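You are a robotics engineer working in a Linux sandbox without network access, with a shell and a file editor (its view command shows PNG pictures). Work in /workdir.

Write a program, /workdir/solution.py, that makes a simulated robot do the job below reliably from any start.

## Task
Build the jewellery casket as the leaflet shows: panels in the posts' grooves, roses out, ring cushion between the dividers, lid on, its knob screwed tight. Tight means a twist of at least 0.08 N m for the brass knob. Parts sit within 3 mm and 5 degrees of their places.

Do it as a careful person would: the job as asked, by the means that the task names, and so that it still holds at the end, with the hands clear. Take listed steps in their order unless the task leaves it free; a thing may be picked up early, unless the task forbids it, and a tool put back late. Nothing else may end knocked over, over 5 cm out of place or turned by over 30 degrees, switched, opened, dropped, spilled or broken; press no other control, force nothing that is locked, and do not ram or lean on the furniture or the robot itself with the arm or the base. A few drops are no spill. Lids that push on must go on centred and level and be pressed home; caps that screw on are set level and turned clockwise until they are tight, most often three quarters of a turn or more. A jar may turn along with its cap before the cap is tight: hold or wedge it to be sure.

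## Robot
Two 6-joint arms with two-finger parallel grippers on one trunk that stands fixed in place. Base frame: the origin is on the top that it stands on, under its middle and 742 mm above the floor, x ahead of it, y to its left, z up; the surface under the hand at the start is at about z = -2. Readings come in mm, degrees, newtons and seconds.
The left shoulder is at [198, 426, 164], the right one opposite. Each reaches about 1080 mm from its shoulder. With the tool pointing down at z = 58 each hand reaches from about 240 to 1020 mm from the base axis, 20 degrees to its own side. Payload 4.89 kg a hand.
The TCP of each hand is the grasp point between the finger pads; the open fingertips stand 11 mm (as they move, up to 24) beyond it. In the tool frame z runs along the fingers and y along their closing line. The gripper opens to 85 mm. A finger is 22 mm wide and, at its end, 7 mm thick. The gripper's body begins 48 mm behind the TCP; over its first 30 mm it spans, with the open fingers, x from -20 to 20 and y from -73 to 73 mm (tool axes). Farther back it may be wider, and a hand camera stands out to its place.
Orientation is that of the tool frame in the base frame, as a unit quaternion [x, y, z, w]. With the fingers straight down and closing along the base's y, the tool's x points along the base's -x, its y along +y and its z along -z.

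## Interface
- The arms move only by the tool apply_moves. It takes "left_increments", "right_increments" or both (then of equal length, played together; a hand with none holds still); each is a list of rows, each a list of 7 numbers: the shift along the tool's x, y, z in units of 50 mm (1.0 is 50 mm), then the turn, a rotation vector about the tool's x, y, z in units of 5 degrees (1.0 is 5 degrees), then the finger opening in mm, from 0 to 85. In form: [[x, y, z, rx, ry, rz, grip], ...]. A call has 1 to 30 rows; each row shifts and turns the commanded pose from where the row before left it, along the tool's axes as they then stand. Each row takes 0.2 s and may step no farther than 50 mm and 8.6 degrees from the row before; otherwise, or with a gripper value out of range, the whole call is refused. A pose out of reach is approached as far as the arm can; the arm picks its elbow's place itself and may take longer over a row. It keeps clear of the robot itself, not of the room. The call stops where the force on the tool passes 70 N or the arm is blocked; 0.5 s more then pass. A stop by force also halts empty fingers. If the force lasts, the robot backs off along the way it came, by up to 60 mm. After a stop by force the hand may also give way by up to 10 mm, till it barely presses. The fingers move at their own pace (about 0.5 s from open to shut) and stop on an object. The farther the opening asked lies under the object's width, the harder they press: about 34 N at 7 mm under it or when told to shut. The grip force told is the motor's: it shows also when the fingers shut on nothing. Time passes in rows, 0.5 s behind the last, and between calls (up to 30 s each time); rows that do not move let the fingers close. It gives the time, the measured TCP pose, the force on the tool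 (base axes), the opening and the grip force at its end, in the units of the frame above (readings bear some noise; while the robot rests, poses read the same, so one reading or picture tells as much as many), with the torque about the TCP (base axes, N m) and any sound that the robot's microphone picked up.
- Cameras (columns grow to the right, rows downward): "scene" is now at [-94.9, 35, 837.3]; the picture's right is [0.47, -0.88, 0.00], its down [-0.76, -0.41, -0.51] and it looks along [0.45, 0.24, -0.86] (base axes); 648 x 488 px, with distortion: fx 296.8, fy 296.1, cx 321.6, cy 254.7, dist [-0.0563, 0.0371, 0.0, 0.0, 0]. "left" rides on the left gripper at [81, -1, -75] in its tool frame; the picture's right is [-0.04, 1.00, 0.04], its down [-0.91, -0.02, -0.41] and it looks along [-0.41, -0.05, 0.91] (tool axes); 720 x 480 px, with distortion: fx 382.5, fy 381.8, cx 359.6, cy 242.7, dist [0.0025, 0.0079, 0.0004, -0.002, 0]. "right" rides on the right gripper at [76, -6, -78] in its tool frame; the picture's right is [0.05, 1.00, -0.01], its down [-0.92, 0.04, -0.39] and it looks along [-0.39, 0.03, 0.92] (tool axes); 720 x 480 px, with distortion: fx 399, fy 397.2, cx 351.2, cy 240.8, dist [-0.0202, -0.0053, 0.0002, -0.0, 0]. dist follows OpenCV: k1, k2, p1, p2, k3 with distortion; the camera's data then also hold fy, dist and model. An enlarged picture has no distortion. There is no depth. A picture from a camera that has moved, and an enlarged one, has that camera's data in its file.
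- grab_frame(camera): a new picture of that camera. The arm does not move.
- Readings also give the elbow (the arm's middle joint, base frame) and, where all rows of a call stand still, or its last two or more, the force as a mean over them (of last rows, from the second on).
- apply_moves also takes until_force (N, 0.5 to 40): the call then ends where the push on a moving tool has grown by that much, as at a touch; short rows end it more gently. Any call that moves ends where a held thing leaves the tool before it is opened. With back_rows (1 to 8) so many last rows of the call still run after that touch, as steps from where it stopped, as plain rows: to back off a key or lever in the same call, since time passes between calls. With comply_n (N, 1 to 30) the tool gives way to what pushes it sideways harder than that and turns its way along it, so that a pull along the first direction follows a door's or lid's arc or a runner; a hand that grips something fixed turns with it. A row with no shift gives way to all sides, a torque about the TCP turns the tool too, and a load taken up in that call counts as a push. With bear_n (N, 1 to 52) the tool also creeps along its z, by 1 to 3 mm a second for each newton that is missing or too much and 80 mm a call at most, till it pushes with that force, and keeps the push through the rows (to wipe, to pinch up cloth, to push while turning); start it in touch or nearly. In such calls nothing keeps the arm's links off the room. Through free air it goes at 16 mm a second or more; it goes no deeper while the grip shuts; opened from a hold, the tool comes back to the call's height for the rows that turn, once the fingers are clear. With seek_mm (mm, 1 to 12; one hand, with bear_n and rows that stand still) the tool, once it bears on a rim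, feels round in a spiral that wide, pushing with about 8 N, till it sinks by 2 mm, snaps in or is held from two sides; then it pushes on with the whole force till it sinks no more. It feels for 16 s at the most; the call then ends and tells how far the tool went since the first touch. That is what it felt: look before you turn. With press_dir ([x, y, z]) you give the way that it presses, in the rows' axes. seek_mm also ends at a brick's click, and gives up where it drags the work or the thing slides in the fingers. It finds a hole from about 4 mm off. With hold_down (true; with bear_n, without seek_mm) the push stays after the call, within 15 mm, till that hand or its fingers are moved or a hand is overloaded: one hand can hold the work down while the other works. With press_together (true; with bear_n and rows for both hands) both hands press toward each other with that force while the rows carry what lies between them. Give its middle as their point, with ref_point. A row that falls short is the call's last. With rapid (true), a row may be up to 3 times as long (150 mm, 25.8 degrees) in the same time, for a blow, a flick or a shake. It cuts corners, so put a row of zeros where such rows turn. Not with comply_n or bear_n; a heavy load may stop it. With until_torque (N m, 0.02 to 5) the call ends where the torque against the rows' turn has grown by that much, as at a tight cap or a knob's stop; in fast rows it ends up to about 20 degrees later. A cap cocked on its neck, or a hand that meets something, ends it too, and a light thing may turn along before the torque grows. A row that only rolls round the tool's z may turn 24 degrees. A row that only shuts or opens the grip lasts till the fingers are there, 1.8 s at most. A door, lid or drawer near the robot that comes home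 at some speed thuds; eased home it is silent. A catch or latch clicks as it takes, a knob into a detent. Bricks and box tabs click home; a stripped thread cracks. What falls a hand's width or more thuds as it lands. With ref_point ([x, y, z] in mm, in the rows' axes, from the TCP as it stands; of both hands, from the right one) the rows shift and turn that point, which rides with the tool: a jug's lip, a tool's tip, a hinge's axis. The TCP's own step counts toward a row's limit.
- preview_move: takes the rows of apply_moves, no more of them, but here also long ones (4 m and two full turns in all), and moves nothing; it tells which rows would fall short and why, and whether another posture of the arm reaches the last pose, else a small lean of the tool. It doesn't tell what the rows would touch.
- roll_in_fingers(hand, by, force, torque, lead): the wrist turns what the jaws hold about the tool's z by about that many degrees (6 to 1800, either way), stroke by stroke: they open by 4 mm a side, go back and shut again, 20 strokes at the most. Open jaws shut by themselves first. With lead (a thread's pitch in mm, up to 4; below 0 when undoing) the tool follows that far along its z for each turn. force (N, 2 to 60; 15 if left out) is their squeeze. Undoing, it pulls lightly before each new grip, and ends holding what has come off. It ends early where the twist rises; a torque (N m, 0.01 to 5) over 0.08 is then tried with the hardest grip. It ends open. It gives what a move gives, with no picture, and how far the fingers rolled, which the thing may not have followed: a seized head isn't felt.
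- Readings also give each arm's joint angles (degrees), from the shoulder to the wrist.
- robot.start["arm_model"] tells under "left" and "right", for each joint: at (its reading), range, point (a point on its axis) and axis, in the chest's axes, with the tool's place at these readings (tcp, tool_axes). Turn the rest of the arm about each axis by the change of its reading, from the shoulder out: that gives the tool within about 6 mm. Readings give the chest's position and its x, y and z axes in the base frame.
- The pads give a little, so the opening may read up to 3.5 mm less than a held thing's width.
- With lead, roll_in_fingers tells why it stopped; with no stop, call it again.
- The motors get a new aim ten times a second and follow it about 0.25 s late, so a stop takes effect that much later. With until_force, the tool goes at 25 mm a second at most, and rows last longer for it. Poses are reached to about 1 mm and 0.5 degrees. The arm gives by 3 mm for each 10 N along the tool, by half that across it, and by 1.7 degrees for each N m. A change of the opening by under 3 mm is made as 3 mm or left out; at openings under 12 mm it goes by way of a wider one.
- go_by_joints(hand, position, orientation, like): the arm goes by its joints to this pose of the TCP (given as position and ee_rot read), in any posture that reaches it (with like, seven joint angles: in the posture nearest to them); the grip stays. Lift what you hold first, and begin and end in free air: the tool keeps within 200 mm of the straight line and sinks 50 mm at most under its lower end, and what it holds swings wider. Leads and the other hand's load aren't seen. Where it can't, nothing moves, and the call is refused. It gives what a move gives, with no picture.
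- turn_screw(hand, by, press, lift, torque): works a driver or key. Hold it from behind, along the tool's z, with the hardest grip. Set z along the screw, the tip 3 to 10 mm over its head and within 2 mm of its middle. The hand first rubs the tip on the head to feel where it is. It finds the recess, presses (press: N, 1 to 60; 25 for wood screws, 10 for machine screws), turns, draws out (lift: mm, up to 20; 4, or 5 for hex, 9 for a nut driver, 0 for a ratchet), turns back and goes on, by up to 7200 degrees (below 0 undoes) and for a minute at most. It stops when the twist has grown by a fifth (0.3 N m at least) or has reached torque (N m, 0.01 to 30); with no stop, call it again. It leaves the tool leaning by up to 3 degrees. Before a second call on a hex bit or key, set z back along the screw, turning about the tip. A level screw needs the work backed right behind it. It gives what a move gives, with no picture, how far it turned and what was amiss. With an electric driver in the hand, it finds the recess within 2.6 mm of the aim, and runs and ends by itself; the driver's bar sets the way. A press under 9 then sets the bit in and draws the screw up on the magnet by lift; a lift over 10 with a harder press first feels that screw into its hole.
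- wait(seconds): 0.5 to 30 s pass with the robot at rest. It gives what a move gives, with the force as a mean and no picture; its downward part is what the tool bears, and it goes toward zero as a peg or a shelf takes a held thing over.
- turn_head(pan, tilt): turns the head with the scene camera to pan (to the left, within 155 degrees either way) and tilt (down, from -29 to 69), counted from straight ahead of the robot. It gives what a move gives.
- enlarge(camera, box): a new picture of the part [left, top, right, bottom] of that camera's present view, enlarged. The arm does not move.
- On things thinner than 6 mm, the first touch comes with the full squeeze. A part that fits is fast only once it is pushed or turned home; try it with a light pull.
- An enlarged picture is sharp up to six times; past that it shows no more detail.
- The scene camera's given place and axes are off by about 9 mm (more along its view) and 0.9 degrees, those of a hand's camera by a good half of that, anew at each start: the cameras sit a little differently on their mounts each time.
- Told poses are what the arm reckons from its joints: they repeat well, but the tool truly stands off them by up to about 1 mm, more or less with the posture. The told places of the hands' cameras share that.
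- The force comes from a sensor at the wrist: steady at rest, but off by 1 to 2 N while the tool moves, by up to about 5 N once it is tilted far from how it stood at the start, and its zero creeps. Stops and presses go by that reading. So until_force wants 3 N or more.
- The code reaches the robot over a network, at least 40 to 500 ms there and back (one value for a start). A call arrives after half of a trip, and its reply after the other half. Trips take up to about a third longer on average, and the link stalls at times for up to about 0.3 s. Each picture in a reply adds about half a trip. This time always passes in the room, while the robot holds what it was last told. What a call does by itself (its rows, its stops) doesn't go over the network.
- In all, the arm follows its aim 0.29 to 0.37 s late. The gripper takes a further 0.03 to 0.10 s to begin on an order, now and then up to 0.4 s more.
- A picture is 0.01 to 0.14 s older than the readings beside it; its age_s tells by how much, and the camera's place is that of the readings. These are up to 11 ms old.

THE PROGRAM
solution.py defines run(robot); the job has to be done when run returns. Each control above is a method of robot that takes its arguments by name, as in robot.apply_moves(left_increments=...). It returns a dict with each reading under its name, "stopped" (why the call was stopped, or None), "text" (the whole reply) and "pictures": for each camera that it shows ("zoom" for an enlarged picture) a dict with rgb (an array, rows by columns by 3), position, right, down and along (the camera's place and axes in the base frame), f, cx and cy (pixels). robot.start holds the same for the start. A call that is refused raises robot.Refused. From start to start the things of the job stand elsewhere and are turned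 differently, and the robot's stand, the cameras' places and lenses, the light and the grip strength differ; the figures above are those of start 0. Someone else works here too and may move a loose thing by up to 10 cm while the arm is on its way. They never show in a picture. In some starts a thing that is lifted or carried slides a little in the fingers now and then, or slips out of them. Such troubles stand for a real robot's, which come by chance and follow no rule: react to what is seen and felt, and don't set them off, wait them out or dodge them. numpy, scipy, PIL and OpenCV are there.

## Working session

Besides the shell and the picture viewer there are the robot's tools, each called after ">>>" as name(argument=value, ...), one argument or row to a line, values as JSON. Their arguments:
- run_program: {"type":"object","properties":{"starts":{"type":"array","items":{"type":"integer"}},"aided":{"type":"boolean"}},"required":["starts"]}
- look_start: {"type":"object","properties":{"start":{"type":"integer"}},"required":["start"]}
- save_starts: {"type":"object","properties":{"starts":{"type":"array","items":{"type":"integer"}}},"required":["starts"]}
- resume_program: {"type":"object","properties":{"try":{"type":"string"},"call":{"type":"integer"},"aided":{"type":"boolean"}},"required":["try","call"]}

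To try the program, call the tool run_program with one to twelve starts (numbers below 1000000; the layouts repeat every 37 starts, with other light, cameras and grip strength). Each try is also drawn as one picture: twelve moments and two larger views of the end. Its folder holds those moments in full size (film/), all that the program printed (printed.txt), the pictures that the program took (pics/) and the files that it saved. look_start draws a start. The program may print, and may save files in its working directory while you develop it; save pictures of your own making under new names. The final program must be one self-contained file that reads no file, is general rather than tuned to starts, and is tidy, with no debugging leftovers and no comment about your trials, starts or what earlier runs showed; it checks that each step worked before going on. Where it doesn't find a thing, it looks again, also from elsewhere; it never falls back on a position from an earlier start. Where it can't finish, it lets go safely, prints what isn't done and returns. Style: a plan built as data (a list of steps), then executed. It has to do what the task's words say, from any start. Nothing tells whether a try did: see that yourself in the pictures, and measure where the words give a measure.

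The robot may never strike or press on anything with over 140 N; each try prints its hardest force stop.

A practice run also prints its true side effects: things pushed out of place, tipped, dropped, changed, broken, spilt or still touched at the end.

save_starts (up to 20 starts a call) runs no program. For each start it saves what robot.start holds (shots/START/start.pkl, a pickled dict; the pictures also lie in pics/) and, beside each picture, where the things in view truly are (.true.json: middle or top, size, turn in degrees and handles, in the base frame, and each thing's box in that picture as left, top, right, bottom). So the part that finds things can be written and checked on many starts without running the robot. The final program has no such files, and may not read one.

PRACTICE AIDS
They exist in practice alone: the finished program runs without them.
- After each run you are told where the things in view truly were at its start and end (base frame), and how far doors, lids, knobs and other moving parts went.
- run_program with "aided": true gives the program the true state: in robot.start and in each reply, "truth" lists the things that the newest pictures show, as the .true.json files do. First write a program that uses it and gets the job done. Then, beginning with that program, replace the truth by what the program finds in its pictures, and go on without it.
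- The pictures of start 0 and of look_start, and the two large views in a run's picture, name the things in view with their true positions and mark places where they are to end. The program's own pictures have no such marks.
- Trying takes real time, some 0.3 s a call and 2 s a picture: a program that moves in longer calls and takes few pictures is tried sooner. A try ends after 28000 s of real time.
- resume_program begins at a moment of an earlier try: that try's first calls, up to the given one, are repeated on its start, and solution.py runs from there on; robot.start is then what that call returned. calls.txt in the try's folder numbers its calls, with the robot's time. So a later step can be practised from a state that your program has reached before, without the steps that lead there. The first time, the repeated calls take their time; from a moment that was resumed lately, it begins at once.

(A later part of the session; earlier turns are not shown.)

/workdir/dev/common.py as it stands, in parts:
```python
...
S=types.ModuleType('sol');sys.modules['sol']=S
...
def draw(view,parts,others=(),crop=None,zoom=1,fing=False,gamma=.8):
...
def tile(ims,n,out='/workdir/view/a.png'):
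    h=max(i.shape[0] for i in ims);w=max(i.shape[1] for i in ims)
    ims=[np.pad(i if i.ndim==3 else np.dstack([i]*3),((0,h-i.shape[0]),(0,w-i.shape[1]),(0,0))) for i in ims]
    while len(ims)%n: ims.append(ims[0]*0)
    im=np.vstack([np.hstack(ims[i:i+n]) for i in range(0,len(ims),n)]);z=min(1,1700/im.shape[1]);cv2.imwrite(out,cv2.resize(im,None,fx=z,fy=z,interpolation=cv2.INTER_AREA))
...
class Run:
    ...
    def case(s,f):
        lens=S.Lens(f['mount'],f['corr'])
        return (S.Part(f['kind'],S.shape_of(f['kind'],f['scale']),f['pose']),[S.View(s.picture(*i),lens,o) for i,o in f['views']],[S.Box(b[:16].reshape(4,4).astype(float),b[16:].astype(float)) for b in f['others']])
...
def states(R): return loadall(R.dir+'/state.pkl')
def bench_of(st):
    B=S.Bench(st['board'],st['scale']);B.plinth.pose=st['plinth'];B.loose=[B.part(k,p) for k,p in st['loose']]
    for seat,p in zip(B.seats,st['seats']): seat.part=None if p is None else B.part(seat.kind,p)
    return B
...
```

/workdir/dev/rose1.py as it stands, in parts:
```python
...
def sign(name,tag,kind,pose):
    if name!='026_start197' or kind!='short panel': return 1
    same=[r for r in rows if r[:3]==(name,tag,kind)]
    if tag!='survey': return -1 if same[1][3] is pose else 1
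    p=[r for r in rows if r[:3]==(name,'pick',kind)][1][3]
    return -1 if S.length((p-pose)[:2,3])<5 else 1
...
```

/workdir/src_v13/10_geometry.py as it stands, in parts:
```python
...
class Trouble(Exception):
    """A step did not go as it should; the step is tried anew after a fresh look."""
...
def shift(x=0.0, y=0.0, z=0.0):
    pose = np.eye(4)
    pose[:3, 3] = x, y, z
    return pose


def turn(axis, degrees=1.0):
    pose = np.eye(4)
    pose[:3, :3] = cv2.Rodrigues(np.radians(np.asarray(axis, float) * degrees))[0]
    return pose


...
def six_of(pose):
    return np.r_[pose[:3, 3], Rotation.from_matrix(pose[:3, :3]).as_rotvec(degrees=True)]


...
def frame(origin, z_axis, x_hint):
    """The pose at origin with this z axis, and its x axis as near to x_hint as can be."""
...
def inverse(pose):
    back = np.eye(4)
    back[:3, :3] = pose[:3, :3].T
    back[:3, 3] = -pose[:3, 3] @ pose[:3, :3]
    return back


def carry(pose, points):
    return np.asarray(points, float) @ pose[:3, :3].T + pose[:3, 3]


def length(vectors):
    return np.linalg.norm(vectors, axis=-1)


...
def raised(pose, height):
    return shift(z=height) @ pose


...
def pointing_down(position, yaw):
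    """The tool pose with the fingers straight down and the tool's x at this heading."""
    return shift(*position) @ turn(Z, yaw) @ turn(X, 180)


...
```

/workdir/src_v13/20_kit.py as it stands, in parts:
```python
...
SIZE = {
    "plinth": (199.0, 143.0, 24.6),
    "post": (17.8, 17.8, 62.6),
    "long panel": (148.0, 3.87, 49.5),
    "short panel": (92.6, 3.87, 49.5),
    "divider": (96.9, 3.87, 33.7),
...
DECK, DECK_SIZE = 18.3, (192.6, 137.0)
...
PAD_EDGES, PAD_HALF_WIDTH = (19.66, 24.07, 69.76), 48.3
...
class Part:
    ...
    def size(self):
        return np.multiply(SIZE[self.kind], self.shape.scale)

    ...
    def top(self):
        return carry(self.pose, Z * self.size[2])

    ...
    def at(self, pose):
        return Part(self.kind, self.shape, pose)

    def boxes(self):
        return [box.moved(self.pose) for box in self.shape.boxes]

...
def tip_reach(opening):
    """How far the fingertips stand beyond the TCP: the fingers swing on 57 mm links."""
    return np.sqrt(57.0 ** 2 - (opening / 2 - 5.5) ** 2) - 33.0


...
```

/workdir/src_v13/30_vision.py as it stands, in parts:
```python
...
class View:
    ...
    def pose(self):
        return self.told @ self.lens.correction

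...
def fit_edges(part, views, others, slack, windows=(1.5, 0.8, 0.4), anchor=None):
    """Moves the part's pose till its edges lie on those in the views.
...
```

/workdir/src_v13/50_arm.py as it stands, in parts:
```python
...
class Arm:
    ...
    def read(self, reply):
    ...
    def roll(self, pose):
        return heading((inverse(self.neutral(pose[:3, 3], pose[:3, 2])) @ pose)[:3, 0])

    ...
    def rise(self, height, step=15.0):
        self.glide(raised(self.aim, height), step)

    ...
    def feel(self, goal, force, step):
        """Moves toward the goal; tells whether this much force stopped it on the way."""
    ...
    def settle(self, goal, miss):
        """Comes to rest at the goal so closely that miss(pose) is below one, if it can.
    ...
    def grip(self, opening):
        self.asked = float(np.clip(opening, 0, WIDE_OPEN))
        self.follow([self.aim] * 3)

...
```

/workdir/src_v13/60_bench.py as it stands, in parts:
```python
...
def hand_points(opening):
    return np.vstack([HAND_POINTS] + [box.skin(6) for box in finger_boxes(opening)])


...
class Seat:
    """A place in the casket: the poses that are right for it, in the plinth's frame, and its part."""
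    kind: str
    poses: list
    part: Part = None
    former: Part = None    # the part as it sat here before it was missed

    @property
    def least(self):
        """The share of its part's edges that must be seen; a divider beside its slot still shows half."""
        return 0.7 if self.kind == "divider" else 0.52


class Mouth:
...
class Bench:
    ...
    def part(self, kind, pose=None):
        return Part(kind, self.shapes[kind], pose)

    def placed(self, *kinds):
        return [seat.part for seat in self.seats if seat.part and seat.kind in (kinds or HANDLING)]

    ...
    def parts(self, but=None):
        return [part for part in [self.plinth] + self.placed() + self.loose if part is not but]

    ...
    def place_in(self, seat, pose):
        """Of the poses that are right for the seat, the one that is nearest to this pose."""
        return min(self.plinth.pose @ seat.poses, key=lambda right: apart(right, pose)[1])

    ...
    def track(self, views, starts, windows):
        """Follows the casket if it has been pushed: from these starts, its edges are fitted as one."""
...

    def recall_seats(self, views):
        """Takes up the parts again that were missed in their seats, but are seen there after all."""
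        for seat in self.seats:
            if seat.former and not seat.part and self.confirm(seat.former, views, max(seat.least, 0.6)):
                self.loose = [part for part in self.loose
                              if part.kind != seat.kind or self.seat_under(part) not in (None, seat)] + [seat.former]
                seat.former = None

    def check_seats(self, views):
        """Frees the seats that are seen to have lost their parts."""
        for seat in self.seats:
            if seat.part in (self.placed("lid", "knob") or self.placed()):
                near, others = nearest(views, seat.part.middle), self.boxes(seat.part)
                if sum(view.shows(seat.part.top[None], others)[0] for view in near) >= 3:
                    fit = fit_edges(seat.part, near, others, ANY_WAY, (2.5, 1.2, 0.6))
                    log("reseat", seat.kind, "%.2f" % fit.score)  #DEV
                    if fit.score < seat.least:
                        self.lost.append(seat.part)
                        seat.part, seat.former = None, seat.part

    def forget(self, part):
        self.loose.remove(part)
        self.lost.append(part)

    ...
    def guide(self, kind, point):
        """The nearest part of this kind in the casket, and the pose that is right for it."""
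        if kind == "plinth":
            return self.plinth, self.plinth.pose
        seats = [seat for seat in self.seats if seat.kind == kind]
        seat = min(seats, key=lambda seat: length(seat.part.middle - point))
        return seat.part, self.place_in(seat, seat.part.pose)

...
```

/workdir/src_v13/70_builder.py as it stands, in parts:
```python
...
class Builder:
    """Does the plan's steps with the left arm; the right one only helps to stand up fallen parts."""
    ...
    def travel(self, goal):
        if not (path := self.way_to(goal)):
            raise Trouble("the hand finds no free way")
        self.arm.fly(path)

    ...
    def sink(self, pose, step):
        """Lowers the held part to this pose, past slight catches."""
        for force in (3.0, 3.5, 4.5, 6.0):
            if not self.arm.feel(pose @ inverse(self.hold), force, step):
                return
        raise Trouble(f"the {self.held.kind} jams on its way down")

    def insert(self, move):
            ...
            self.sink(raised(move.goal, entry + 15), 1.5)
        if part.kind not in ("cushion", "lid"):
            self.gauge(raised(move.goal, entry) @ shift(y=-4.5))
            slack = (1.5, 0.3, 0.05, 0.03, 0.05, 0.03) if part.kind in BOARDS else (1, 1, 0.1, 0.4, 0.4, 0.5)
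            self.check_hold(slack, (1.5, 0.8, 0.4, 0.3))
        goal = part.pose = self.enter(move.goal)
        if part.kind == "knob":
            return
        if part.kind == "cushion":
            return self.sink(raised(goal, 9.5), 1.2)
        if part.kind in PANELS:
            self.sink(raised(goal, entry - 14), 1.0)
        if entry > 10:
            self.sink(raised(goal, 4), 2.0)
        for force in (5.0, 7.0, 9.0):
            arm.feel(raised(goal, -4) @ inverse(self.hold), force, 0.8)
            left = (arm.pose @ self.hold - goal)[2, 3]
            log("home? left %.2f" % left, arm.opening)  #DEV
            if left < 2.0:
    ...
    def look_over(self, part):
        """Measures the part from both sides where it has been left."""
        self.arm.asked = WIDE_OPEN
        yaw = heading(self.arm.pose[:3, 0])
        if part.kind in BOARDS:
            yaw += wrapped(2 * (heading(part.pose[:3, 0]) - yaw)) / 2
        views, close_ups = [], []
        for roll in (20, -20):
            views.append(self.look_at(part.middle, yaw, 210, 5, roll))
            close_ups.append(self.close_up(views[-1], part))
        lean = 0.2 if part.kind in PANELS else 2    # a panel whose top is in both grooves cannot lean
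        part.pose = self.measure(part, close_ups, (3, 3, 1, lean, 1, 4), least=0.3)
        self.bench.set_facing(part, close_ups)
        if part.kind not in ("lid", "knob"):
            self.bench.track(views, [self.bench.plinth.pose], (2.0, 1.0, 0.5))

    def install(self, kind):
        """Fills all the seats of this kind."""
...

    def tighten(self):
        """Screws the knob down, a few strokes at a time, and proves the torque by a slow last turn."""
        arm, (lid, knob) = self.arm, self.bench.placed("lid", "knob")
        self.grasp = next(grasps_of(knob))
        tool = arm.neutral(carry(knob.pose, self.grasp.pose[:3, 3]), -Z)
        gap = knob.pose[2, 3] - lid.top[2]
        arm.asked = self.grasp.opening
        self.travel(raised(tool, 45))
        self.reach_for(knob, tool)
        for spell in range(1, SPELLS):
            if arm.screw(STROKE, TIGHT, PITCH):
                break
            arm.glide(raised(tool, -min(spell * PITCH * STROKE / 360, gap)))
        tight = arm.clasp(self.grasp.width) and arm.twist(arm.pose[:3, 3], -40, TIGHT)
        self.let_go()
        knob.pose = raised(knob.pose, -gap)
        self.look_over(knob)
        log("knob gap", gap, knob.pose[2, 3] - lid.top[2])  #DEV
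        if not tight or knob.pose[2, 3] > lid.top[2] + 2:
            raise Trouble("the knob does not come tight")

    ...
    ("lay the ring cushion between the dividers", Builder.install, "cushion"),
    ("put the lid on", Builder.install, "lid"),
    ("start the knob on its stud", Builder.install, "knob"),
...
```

```bash
cd /workdir && cat > dev/t11.py <<'E'
from common import *
S.log=lambda *a:None
ims=[]
for name in '046_start261 028_start224 040_start249 040_start234 040_start237 032_start234'.split():
    R=Run(name);st=[s for s in states(R) if s['seats'][10] is not None and s['seats'][11] is None][0]
    fs=[f for f in R.fits if f['kind']=='cushion' and len(f['views'])==2 and f['views'][0][0][0]<=st['n']]
    B=bench_of(st);views=R.case(fs[-1])[1];ps=[]
    for seat in B.seats:
        if seat.kind=='divider':
            p=seat.part;out=np.sign(S.carry(S.inverse(p.pose),B.plinth.middle)[1])*-1
            f0=S.fit_edges(p,views,B.boxes(p),(3,3,1,2,1,4),(2.5,1.2,.6))
            f=max(S.fit_edges(p.at(p.pose@S.shift(0,out*y,z)@S.turn(S.X,-out*a)),views,B.boxes(p),S.ANY_WAY,(2.5,1.2,.6)) for y in (0,2,4,6,8) for z in (0,3,6) for a in (0,6,12,18))
            six=lambda f:S.six_of(S.inverse(B.place_in(seat,f.pose)@S.shift(z=16))@f.pose@S.shift(z=16)).round(1)
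            print(name,'%.2f'%f0.score,six(f0),' best %.2f'%f.score,six(f));ps.append(p.at(f.pose))
    ims+=[draw(v,ps,[b for q in B.parts() if q.kind!='divider' for b in q.boxes()],zoom=.6,gamma=.6) for v in views]
tile(ims,4)
E
python dev/t11.py
```

```text
046_start261 0.60 [-2.4  0.1 -2.1  0.9 -0.2 -0.4]  best 0.96 [-0.6 -9.4 -1.3 -1.6  0.2 -0. ]
046_start261 0.86 [-1.2 -0.5  0.5 -0.1  0.  -0.2]  best 0.86 [-1.2 -0.5  0.5 -0.1  0.  -0.2]
028_start224 0.59 [-3.3  2.1 -3.2  0.2  0.9  0.8]  best 0.94 [-1.4 -6.6 -2.2  7.5  0.3  0.2]
028_start224 0.87 [ 1.1  0.1 -0.5  2.7  0.2  0.2]  best 0.90 [3.1 1.1 4.1 3.3 0.1 0.2]
040_start249 0.88 [ 0.1 -0.8 -0.1 -0.6 -0.1  0.1]  best 0.89 [ 0.1 -0.8 -0.1 -0.7 -0.   0.1]
040_start249 0.59 [-2.4 -1.4 -2.5  1.4  0.1  0. ]  best 0.94 [ 0.6 -4.6 -1.2 11.1  0.1 -0.1]
040_start234 0.74 [-1.7 -0.1 -1.2  0.7  3.3  1.5]  best 0.86 [-1.2 -1.1  0.8 -0.4 -0.3  0.2]
040_start234 0.94 [ 0.5  0.2  1.2 -1.8 -0.2  0.4]  best 0.95 [-0.1  0.   1.2 -2.7 -0.2  0.4]
040_start237 0.89 [ 0.5 -1.  -0.1 -1.1  0.2  0. ]  best 0.89 [ 0.6 -1.1 -0.1 -1.4  0.2  0. ]
040_start237 0.79 [ 0.2 -0.2 -0.2 -0.9 -0.  -0. ]  best 0.80 [ 2.8  9.6  2.8 47.7 -0.1  0.1]
032_start234 0.87 [-1.3 -0.5 -0.1 -1.1  0.2  0.2]  best 0.87 [-1.2 -0.6  0.3 -1.  -0.4 -0. ]
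032_start234 0.84 [ 2.7  0.2  0.   0.6 -0.1  0.5]  best 0.92 [ 2.8 -4.8  5.4 -0.9 -0.5  0.4]
```

View /workdir/view/a.png

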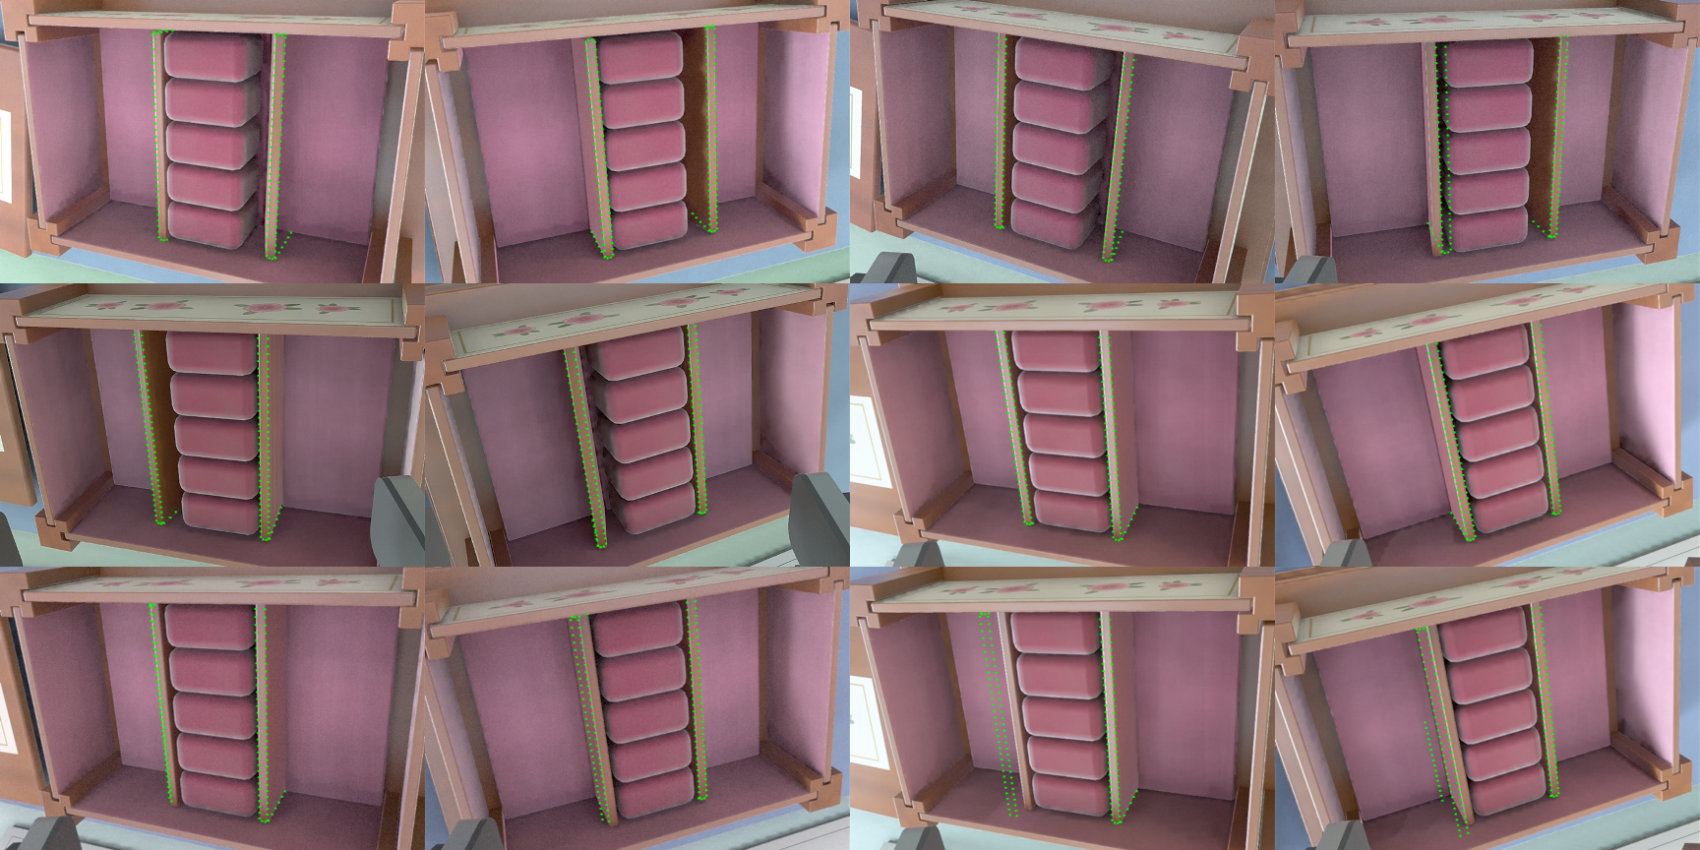

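```bash
cd /workdir && python - <<'E'
import glob,re,collections
for withc in (1,0):
    rows=[]
    for f in sorted(glob.glob('runs/0[2-4]*/log.txt')):
        d=collections.defaultdict(list)
        for l in open(f):
            m=re.match(r'\[(\d+) \d+\] reseat (divider|cushion) (\S+)',l)
            if m: d[m[1]].append((m[2][0],float(m[3])))
        for n,v in d.items():
            if any(k=='c' for k,_ in v)==withc and any(k=='d' for k,_ in v): rows.append((min(s for k,s in v if k=='d'),f.split('/')[1],n))
    print('cushion in' if withc else 'no cushion',len(rows));print(sorted(rows)[:22])
E
grep -n "^SEATED\|^ANY_WAY\|^LEVEL\|^UPRIGHT" src/*.py; grep -n "def tip_reach" -A22 src/*.py | cut -d- -f3-
```

```text
cushion in 3
[(0.8, '032_start232', '839'), (0.8, '032_start236', '759'), (0.86, '031_start230', '1606')]
no cushion 63
[(0.26, '037_start234', '1778'), (0.32, '028_start205', '888'), (0.35, '037_start237', '1566'), (0.37, '037_start254', '2621'), (0.39, '040_start247', '1372'), (0.4, '039_start254', '247'), (0.48, '037_start255', '2532'), (0.49, '028_start205', '1513'), (0.49, '037_start237', '1262'), (0.5, '037_start242', '1502'), (0.51, '037_start241', '1407'), (0.53, '028_start205', '1231'), (0.53, '037_start241', '1273'), (0.53, '037_start254', '3336'), (0.54, '037_start242', '1227'), (0.54, '037_start255', '2395'), (0.55, '037_start242', '1368'), (0.55, '037_start254', '2981'), (0.55, '037_start254', '3238'), (0.55, '037_start255', '2260'), (0.55, '040_start247', '1053'), (0.56, '028_start205', '1466')]
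src/40_finding.py:3:UPRIGHT = (4, 4, 1.5, 0.3, 0.3, 8)    # slack of a part that stands on the board
src/40_finding.py:4:LEVEL = (2, 2, 0.05, 0.02, 0.02, 0.5)    # of the plinth
src/40_finding.py:5:SEATED = (2, 2, 0.05, 0.1, 0.1, 3)       # of a part in its seat
src/40_finding.py:6:ANY_WAY = (4, 4, 4, 8, 8, 8)
src/20_kit.py:225:def tip_reach(opening):
    """How far the fingertips stand beyond the TCP: the fingers swing on 57 mm links."""
    return np.sqrt(57.0 ** 2 - (opening / 2 - 5.5) ** 2) - 33.0


def finger_boxes(opening):
    tip, gap = tip_reach(opening), opening / 2
    pieces = ((11, 0, 7, 0, 38), (8, 7, 13.5, 6, 45), (15, 0, 20, 36, 60), (19, 3, 38, 47, 75))
    return [Box.between((-half, side * (gap + inner), tip - start), (half, side * (gap + outer), tip - end))
            for half, inner, outer, start, end in pieces for side in (-1, 1)]


HAND_BOXES = [Box.between((-20, -73, -78), (20, 73, -48)),      # links
              Box.between((-45, -55, -290), (45, 55, -75)),     # body and wrist
              Box.between((-58, -25, -135), (-45, 25, -82)),    # plug
              Box.between((45, -35, -115), (108, 35, -62))]     # camera
```

```bash
cd /workdir && python - <<'E'
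def sub(p,old,new):
    s=open(p).read();assert s.count(old)==1,(p,old,s.count(old));open(p,'w').write(s.replace(old,new))
b,u='src/60_bench.py','src/70_builder.py'
sub(b,'''
    @property
    def least(self):
        """The share of its part's edges that must be seen; a divider beside its slot still shows half."""
        return 0.7 if self.kind == "divider" else 0.52
''','')
sub(b,'''    def recall_seats(self, views):
''','''    def least_seen(self, seat):
        """The share of a seated part's edges that must be seen; a bare divider beside its slot still shows half."""
        return 0.7 if seat.kind == "divider" and not self.placed("cushion") else 0.52

    def recall_seats(self, views):
''')
sub(b,"max(seat.least, 0.6)","max(self.least_seen(seat), 0.6)")
sub(b,"fit.score < seat.least","fit.score < self.least_seen(seat)")
sub(b,'''    def forget(self, part):
''','''    def lean_of(self, divider, views):
        """By how many degrees these views show a divider to lean away from the cushion."""
        _, right = self.guide("divider", divider.middle)
        if carry(inverse(right), self.plinth.middle)[1] < 0:
            right = right @ turn(Z, 180)
        others, trials = self.boxes(divider), []
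        for lean in range(0, 28, 4):
            fit = fit_edges(divider.at(right @ turn(X, lean)), views, others, (2, 1, 0.3, 0.5, 0.3, 1))
            aside = -carry(inverse(right), divider.at(fit.pose).top)[1]
            trials.append((fit.score - 0.1 * (lean > 0), np.degrees(aside / divider.size[2])))
        log("lean", np.array(trials).T.round(2).tolist())  #DEV
        return max(trials)[1]

    def forget(self, part):
''')
sub(u,'''        if part.kind == "cushion":
            return self.sink(raised(goal, 9.5), 1.2)
''','''        if part.kind == "cushion":    # the fingers must open clear of the dividers
            tips = carry(goal @ inverse(self.hold), hand_points(round(arm.opening)))[:, 2].min()
            rim = max(divider.top[2] for divider in self.bench.placed("divider"))
            log("release at", rim + 3 - tips)  #DEV
            return self.sink(raised(goal, rim + 3 - tips), 1.2)
''')
sub(u,'''"""Measures the part from both sides where it has been left."""''','''"""Measures the part from both sides where it has been left; gives the close-ups."""''')
sub(u,'''            self.bench.track(views, [self.bench.plinth.pose], (2.0, 1.0, 0.5))
''','''            self.bench.track(views, [self.bench.plinth.pose], (2.0, 1.0, 0.5))
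        return close_ups
''')
sub(u,'''    def tighten(self):
''','''    def gather_dividers(self):
        """Reaches over both dividers and closes the fingers to the width that they have when upright."""
        arm, plinth, scale = self.arm, self.bench.plinth, self.bench.scale
        width = 2 * PAD_EDGES[1] * scale + 0.5
        tips = carry(plinth.pose, ((DECK + SIZE["divider"][2]) * scale - 12) * Z)
        tools = [frame(tips + tip_reach(width) * Z, -Z, side * plinth.pose[:3, 1]) for side in (1, -1)]
        tool = min(tools, key=lambda pose: abs(arm.roll(pose)))
        arm.asked = width + 28
        self.travel(raised(tool, 40))
        arm.settle(raised(tool, 30), lambda pose: length((pose - tool)[:2, 3]) / 0.6)
        if not arm.feel(tool, 3.0, 2.0):
            arm.grip(width)
            arm.grip(width + 10)
        arm.rise(45, 8.0)

    def check_dividers(self):
        """Sees that the dividers still stand upright beside the cushion, unless the lid covers them."""
        bench, (cushion,) = self.bench, self.bench.placed("cushion")
        if any(part.kind == "lid" and length((part.middle - cushion.middle)[:2]) < 125 for part in bench.parts()):
            return
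        for _ in range(3):
            self.travel(raised(pointing_down(cushion.top, bench.front), 90))
            views = self.look_over(cushion)
            if max(bench.lean_of(divider, views) for divider in bench.placed("divider")) < 4.5:
                return
            self.gather_dividers()
        raise Trouble("a divider leans")

    def tighten(self):
''')
sub(u,'''    ("put the lid on",''','''    ("see that the dividers stand upright", Builder.check_dividers),
    ("put the lid on",''')
E
cat > dev/divs.py <<'E'
"""the dividers as seen in the look-over of the seated cushion"""
from common import *
from multiprocessing import Pool
def one(name):
    L=[];S.log=lambda *a:L.append(a[1])
    try:
        R=Run(name);st=[s for s in states(R) if s['seats'][10] is not None and s['seats'][11] is None][0]
        fs=[f for f in R.fits if f['kind']=='cushion' and len(f['views'])==2 and f['views'][0][0][0]<=st['n']]
        B=bench_of(st);views=R.case(fs[-1])[1]
    except Exception as e: return None
    out=name
    for p in B.placed('divider'):
        out+='  | %5.1f'%B.lean_of(p,views);out+=' up %.2f other %.2f'%(L[-1][0][0],max([s for s,a in zip(*L[-1]) if a>4.5]))
    return out
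if __name__=='__main__':
    cv2.setNumThreads(1)
    names=[f.split('/')[-2] for p in sys.argv[1:] for f in sorted(glob.glob(f'/workdir/runs/{p}*/log.txt'))]
    with Pool(2) as P:
        for s in P.imap(one,names):
            if s: print(s,flush=True)
E
python dev/divs.py 01 02 03 04; grep -n "def pointing_down" -A4 src/10*
```

```text
011_start0  |  -0.8 up 0.85 other 0.43  |   0.4 up 0.81 other 0.58
011_start2  |  -0.9 up 0.90 other 0.44  |   0.7 up 0.92 other 0.44
011_start3  |  -0.4 up 0.88 other 0.38  |   1.0 up 0.88 other 0.43
011_start4  |  -0.6 up 0.89 other 0.42  |   0.2 up 0.91 other 0.50
011_start5  |  -0.2 up 0.89 other 0.43  |   0.4 up 0.88 other 0.62
011_start8  |   0.8 up 0.92 other 0.45  |  -0.3 up 0.87 other 0.52
013_start12  |   0.1 up 0.86 other 0.46  |  -1.3 up 0.88 other 0.44
013_start15  |   0.0 up 0.93 other 0.39  |  -0.0 up 0.94 other 0.43
013_start16  |  -1.1 up 0.92 other 0.54  |   0.2 up 0.87 other 0.56
013_start18  |   0.1 up 0.89 other 0.38  |  -1.0 up 0.88 other 0.55
013_start19  |  -0.6 up 0.95 other 0.40  |  -0.2 up 0.97 other 0.54
013_start21  |   0.3 up 0.85 other 0.52  |  -0.8 up 0.91 other 0.51
013_start22  |   0.3 up 0.87 other 0.46  |  -0.6 up 0.81 other 0.58
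013_start36  |  -0.4 up 0.93 other 0.49  |  -0.7 up 0.94 other 0.57
017_start12  |  -1.2 up 0.84 other 0.44  |   0.4 up 0.86 other 0.45
017_start15  |   0.8 up 0.94 other 0.40  |  -0.2 up 0.92 other 0.42
017_start21  |   0.1 up 0.86 other 0.50  |   0.5 up 0.93 other 0.50
017_start29  |  -1.1 up 0.87 other 0.39  |   0.0 up 0.86 other 0.40
017_start30  |  -0.1 up 0.88 other 0.50  |  -0.0 up 0.86 other 0.53
017_start31  |   0.1 up 0.87 other 0.45  |  -0.4 up 0.84 other 0.49
017_start33  |   0.8 up 0.87 other 0.43  |  -0.4 up 0.86 other 0.45
017_start34  |   0.2 up 0.83 other 0.40  |  -0.7 up 0.91 other 0.43
018_start10  |  -0.5 up 0.82 other 0.37  |   0.0 up 0.74 other 0.59
018_start11  |   0.3 up 0.94 other 0.40  |  -0.4 up 0.90 other 0.42
018_start17  |  -0.2 up 0.84 other 0.39  |  -0.7 up 0.87 other 0.45
018_start20  |  -1.5 up 0.94 other 0.45  |   0.3 up 0.92 other 0.40
018_start21  |   0.7 up 0.88 other 0.53  |  -1.0 up 0.92 other 0.51
018_start26  |   0.8 up 0.90 other 0.38  |   0.2 up 0.89 other 0.44
018_start29  |   0.0 up 0.86 other 0.38  |  -0.4 up 0.87 other 0.42
018_start31  |  -0.5 up 0.85 other 0.42  |  -0.1 up 0.85 other 0.43
018_start32  |  -1.2 up 0.96 other 0.54  |  -0.5 up 0.95 other 0.53
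018_start35  |   1.0 up 0.91 other 0.37  |  -0.7 up 0.88 other 0.41
018_start7  |  -0.4 up 0.97 other 0.43  |   0.9 up 0.96 other 0.49
019_start185  |   0.2 up 0.91 other 0.45  |  -0.2 up 0.87 other 0.48
019_start186  |  -0.3 up 0.94 other 0.46  |   0.9 up 0.89 other 0.59
019_start187  |   1.0 up 0.86 other 0.40  |  -0.6 up 0.87 other 0.49
019_start188  |   0.2 up 0.88 other 0.40  |   0.1 up 0.81 other 0.41
019_start189  |   0.3 up 0.92 other 0.45  |  -1.5 up 0.91 other 0.45
019_start190  |   1.0 up 0.86 other 0.48  |  -0.3 up 0.85 other 0.54
019_start191  |   0.9 up 0.83 other 0.40  |  -1.5 up 0.81 other 0.40
019_start192  |  -0.4 up 0.96 other 0.40  |  -0.2 up 0.98 other 0.45
019_start193  |  14.5 up 0.56 other 0.72  |   8.2 up 0.75 other 0.77
019_start194  |   0.2 up 0.96 other 0.40  |  -1.1 up 0.95 other 0.43
019_start195  |  -0.4 up 0.95 other 0.49  |   0.9 up 0.95 other 0.52
019_start196  |   1.5 up 0.92 other 0.46  |  -0.9 up 0.91 other 0.45
026_start197  |  -0.1 up 0.93 other 0.40  |   0.3 up 0.84 other 0.42
026_start198  |  -0.4 up 0.94 other 0.51  |  -0.3 up 0.97 other 0.47
026_start199  |   0.3 up 0.88 other 0.43  |  -1.1 up 0.86 other 0.51
026_start200  |   0.3 up 0.90 other 0.41  |  -0.9 up 0.91 other 0.42
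026_start201  |   0.0 up 0.96 other 0.48  |   0.2 up 0.93 other 0.45
026_start202  |  -0.2 up 0.92 other 0.42  |  -0.7 up 0.86 other 0.44
026_start203  |   0.3 up 0.94 other 0.41  |  -0.6 up 0.80 other 0.48
026_start204  |  -0.3 up 0.93 other 0.52  |  -0.3 up 0.88 other 0.56
026_start205  |  -0.0 up 0.90 other 0.43  |  -1.3 up 0.92 other 0.44
026_start206  |  -0.7 up 0.96 other 0.42  |  -0.0 up 0.92 other 0.44
026_start207  |   0.9 up 0.90 other 0.44  |  -0.0 up 0.90 other 0.45
026_start208  |   0.8 up 0.85 other 0.54  |  -0.4 up 0.84 other 0.56
028_start221  |   0.2 up 0.88 other 0.42  |  -0.5 up 0.83 other 0.52
028_start222  |   0.1 up 0.90 other 0.37  |   0.3 up 0.88 other 0.43
028_start223  |   0.2 up 0.97 other 0.44  |  -1.8 up 0.98 other 0.18
028_start224  |  15.6 up 0.62 other 0.73  |  -1.1 up 0.86 other 0.79
028_start225  |   0.0 up 0.91 other 0.40  |  -0.6 up 0.92 other 0.44
028_start226  |   1.5 up 0.85 other 0.43  |  -1.4 up 0.91 other 0.53
028_start227  |  -0.9 up 0.90 other 0.46  |  -0.0 up 0.94 other 0.46
028_start229  |   0.5 up 0.98 other 0.42  |  -0.2 up 0.96 other 0.40
028_start230  |   0.9 up 0.91 other 0.40  |  -0.0 up 0.91 other 0.44
028_start231  |   0.4 up 0.90 other 0.41  |  -1.2 up 0.90 other 0.61
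029_start197  |  -0.2 up 0.92 other 0.40  |  -0.5 up 0.87 other 0.46
029_start209  |   0.6 up 0.97 other 0.44  |   0.3 up 0.89 other 0.47
029_start212  |   1.0 up 0.88 other 0.46  |  -0.6 up 0.93 other 0.51
030_start197  |   0.7 up 0.91 other 0.42  |  -0.1 up 0.88 other 0.42
030_start212  |   0.5 up 0.89 other 0.46  |  -0.5 up 0.90 other 0.52
030_start228  |   3.1 up 0.62 other 0.33  |   3.7 up 0.35 other 0.33
030_start230  |   0.0 up 0.95 other 0.45  |   0.9 up 0.97 other 0.45
031_start197  |   1.2 up 0.92 other 0.40  |  -1.5 up 0.86 other 0.43
031_start205  |   0.2 up 0.91 other 0.42  |  -1.1 up 0.85 other 0.49
031_start228  |   2.1 up 0.59 other 0.36  |   3.3 up 0.38 other 0.30
031_start230  |  -0.4 up 0.90 other 0.42  |  -0.3 up 0.91 other 0.44
032_start232  |   0.0 up 0.96 other 0.41  |   0.6 up 0.95 other 0.42
032_start233  |   1.4 up 0.94 other 0.44  |  -0.9 up 0.93 other 0.54
032_start234  |   0.4 up 0.85 other 0.40  |  -0.4 up 0.92 other 0.57
032_start235  |   0.2 up 0.92 other 0.48  |  -0.4 up 0.92 other 0.49
032_start236  |   0.0 up 0.89 other 0.41  |  -0.2 up 0.88 other 0.45
032_start237  |   1.2 up 0.89 other 0.46  |  -0.5 up 0.82 other 0.59
032_start238  |  -0.6 up 0.95 other 0.38  |   0.3 up 0.96 other 0.39
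032_start239  |  -0.3 up 0.90 other 0.44  |  -0.1 up 0.90 other 0.42
032_start240  |  -0.2 up 0.84 other 0.35  |  -0.0 up 0.80 other 0.39
032_start241  |   0.2 up 0.95 other 0.39  |  -0.5 up 0.96 other 0.40
032_start242  |   0.2 up 0.92 other 0.44  |  -0.4 up 0.93 other 0.43
032_start243  |  -0.6 up 0.96 other 0.40  |  -0.0 up 0.96 other 0.40
037_start238  |   0.2 up 0.95 other 0.38  |   0.2 up 0.95 other 0.39
037_start240  |   0.3 up 0.91 other 0.36  |  -0.6 up 0.76 other 0.39
037_start242  |  -1.3 up 0.96 other 0.44  |   0.4 up 0.93 other 0.43
037_start245  |   0.5 up 0.86 other 0.43  |  -0.7 up 0.90 other 0.44
037_start252  |   0.0 up 0.85 other 0.38  |  -1.5 up 0.82 other 0.42
039_start254  |   0.9 up 0.95 other 0.41  |  -0.8 up 0.94 other 0.54
040_start233  |   0.4 up 0.95 other 0.43  |  -0.9 up 0.93 other 0.48
040_start234  |   1.5 up 0.83 other 0.38  |  -1.3 up 0.92 other 0.59
040_start237  |   1.2 up 0.88 other 0.48  |  -0.3 up 0.84 other 0.63
040_start241  |   1.0 up 0.94 other 0.41  |  -1.0 up 0.89 other 0.41
040_start249  |   1.0 up 0.88 other 0.47  |  13.7 up 0.45 other 0.83
040_start255  |  -1.0 up 0.87 other 0.56  |  -0.1 up 0.90 other 0.64
041_start254  |  -0.5 up 0.94 other 0.58  |  -1.0 up 0.87 other 0.43
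046_start261  |  16.4 up 0.58 other 0.84  |  -0.8 up 0.85 other 0.50
115:def pointing_down(position, yaw):
116-    """The tool pose with the fingers straight down and the tool's x at this heading."""
117-    return shift(*position) @ turn(Z, yaw) @ turn(X, 180)
118-
119-
```

```bash
cd /workdir && ls && cat tools/build.py && cat dev/hooks.py && wc -l src/*
```

```text
dev
pics
runs
shots
solution.py
solution_027_final.py.txt
solution_033_final.py.txt
solution_045_final.py.txt
src
src_v1
src_v10
src_v11
src_v12
src_v13
src_v2
src_v3
src_v4
src_v5
src_v6
src_v7
src_v8
src_v9
start0
tools
view
"""build.py [final] [stop=N] [resume=RUN:STEP] [extra=file]"""
import sys,glob,re,pickle,base64,zlib
opt=dict(a.split('=') if '=' in a else (a,1) for a in sys.argv[1:])
src='\n\n'.join(open(f).read() for f in sorted(glob.glob('/workdir/src/[0-9]*.py')))
if 'final' in opt: src=''.join(l for l in src.splitlines(True) if not l.rstrip().endswith('#DEV'))
else:
    src+='\n\n'+open('/workdir/dev/hooks.py').read()
    if 'stop' in opt: src+='_STOP = %s\n'%opt['stop']
    if 'resume' in opt:
        run,step=opt['resume'].split(':');f=open(f'/workdir/runs/{run}/state.pkl','rb')
        while (st:=pickle.load(f))['number']!=int(step): pass
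        src+='_RESUME = %r\n'%base64.b64encode(zlib.compress(pickle.dumps(st)));print('resume at call',st['n'])
    if 'extra' in opt: src+=open(opt['extra']).read()
compile(src,'solution.py','exec');open('/workdir/solution.py','w').write(src);print(len(src.splitlines()),'lines')
# ---- dev hooks
import pickle as _pk, base64 as _b64, zlib as _zl, traceback as _tb, sys as _sys
np.set_printoptions(suppress=True, precision=2, linewidth=200)
_D = dict(n=0, t=0.0, f=None, rec=None, fits=None, quiet=False)
def log(*a):
    if _D['f'] is None: _D['f'] = open('log.txt', 'w')
    print('[%d %.0f]' % (_D['n'], _D['t']), *[round(float(x), 3) if isinstance(x, float) else x for x in a], file=_D['f'], flush=True)
def P(T): return '(%.1f %.1f %.1f yaw %.1f tilt %.1f)' % (*T[:3, 3], heading(T[:3, 0]), angle_between(T[:3, 2], Z))
def ROUND(T):
    R = np.eye(4); R[:3, :3] = np.round(T[:3, :3]); return R if abs(np.linalg.det(R) - 1) < .01 else np.eye(4)
def _dump(name, x):
    if _D.get(name) is None: _D[name] = open(name + '.pkl', 'wb')
    _pk.dump(x, _D[name]); _D[name].flush()
def _slim(r):
    r = dict(r); r['pictures'] = {c: {k: v for k, v in p.items() if k != 'rgb'} for c, p in r.get('pictures', {}).items()}; return r
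class Recorder:
    def __init__(s, robot):
        s._r = robot; s.start = robot.start; s.Refused = robot.Refused; _dump('rec', (0, 'start', {}, _slim(robot.start)))
    def __getattr__(s, name):
        def call(**kw):
            _D['n'] += 1
            try: r = getattr(s._r, name)(**kw)
            except s.Refused as e:
                _dump('rec', (_D['n'], name, kw, str(e))); raise
            _D['t'] = r.get('time', _D['t'])
            for c, p in r.get('pictures', {}).items(): p['id'] = (_D['n'], c)
            _dump('rec', (_D['n'], name, kw, _slim(r)))
            if r.get('stopped') and 'asked' not in r['stopped']: log('STOPPED', r['stopped'])
            for l in r.get('text', '').splitlines():
                if any(w in l.lower() for w in ('sound', 'heard', 'micro')): log('SOUND', l)
            return r
        return call
_vi = View.__init__
def _view_init(s, picture, lens, opening): _vi(s, picture, lens, opening); s.id = picture.get('id')
View.__init__ = _view_init
_fe = fit_edges
def fit_edges(part, views, others, slack, *a, **k):
    f = _fe(part, views, others, slack, *a, **k)
    fr = _sys._getframe(1); tag = fr.f_back.f_code.co_name + '.' + fr.f_code.co_name
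    if len(views) < 8:
        _dump('fits', dict(n=_D['n'], tag=tag, kind=part.kind, scale=part.shape.scale, pose=part.pose, views=[(v.id, v.opening) for v in views], mount=views[0].lens.mount, corr=views[0].lens.correction,
                       others=np.array([np.r_[b.pose.ravel(), b.half] for b in others], np.float32), slack=slack, a=a, k=k, out=f.pose, score=f.score, worst=f.worst))
    return f
_RESUME = None
class _Stop(BaseException): pass
def skipped(b, number, name):
    if _RESUME and number < 4 and not b.troubles:
        st = _pk.loads(_zl.decompress(_b64.b64decode(_RESUME)))
        b.left.lens.mount, b.left.lens.correction, b.left.aim, b.left.asked = st['arm']
        if apart(b.left.aim, b.left.pose)[0] > 3: b.left.aim, b.left.asked = b.left.pose, min(85, b.left.opening)
        b.bench = Bench(st['board'], st['scale']); b.bench.plinth.pose = st['plinth']
        b.bench.loose = [b.bench.part(k, p) for k, p in st['loose']]
        for seat, p in zip(b.bench.seats, st['seats']): seat.part = None if p is None else b.bench.part(seat.kind, p)
        return number < 3 or not st.get('views')
    if not b.troubles or number in (3, 12): log('==== PLAN', number, name)
def checkpoint(b, kind, views=()):
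    B = b.bench; number = _D['step'] = _D.get('step', 0) + 1
    log('==== STEP', number, kind)
    _dump('state', dict(number=number, n=_D['n'], arm=(b.left.lens.mount, b.left.lens.correction, b.left.aim, b.left.asked), scale=B.scale, plinth=B.plinth.pose, board=B.board,
          loose=[(p.kind, p.pose) for p in B.loose], seats=[s.part and s.part.pose for s in B.seats], views=[(v.id, v.opening) for v in views]))
    if number >= _STOP: raise _Stop
_run = run
def run(robot):
    if 'left_position' not in robot.start: robot.start.update(robot.wait(seconds=0.5))
    if 'right' not in robot.start.get('pictures', {}) or 'arm_model' not in robot.start:
        for c in ('left', 'right', 'scene'): robot.start.setdefault('pictures', {}).update(robot.grab_frame(camera=c)['pictures'])
        robot.start.setdefault('arm_model', {'left': {'point': [[60, 420, 0]]}, 'right': {'point': [[60, -420, 0]]}})
    try: _run(robot)
    except _Stop: pass
_STOP = 70
   166 src/10_geometry.py
   240 src/20_kit.py
   208 src/30_vision.py
   237 src/40_finding.py
   125 src/45_fallen.py
   228 src/50_arm.py
   591 src/60_bench.py
   631 src/70_builder.py
  2426 total
```

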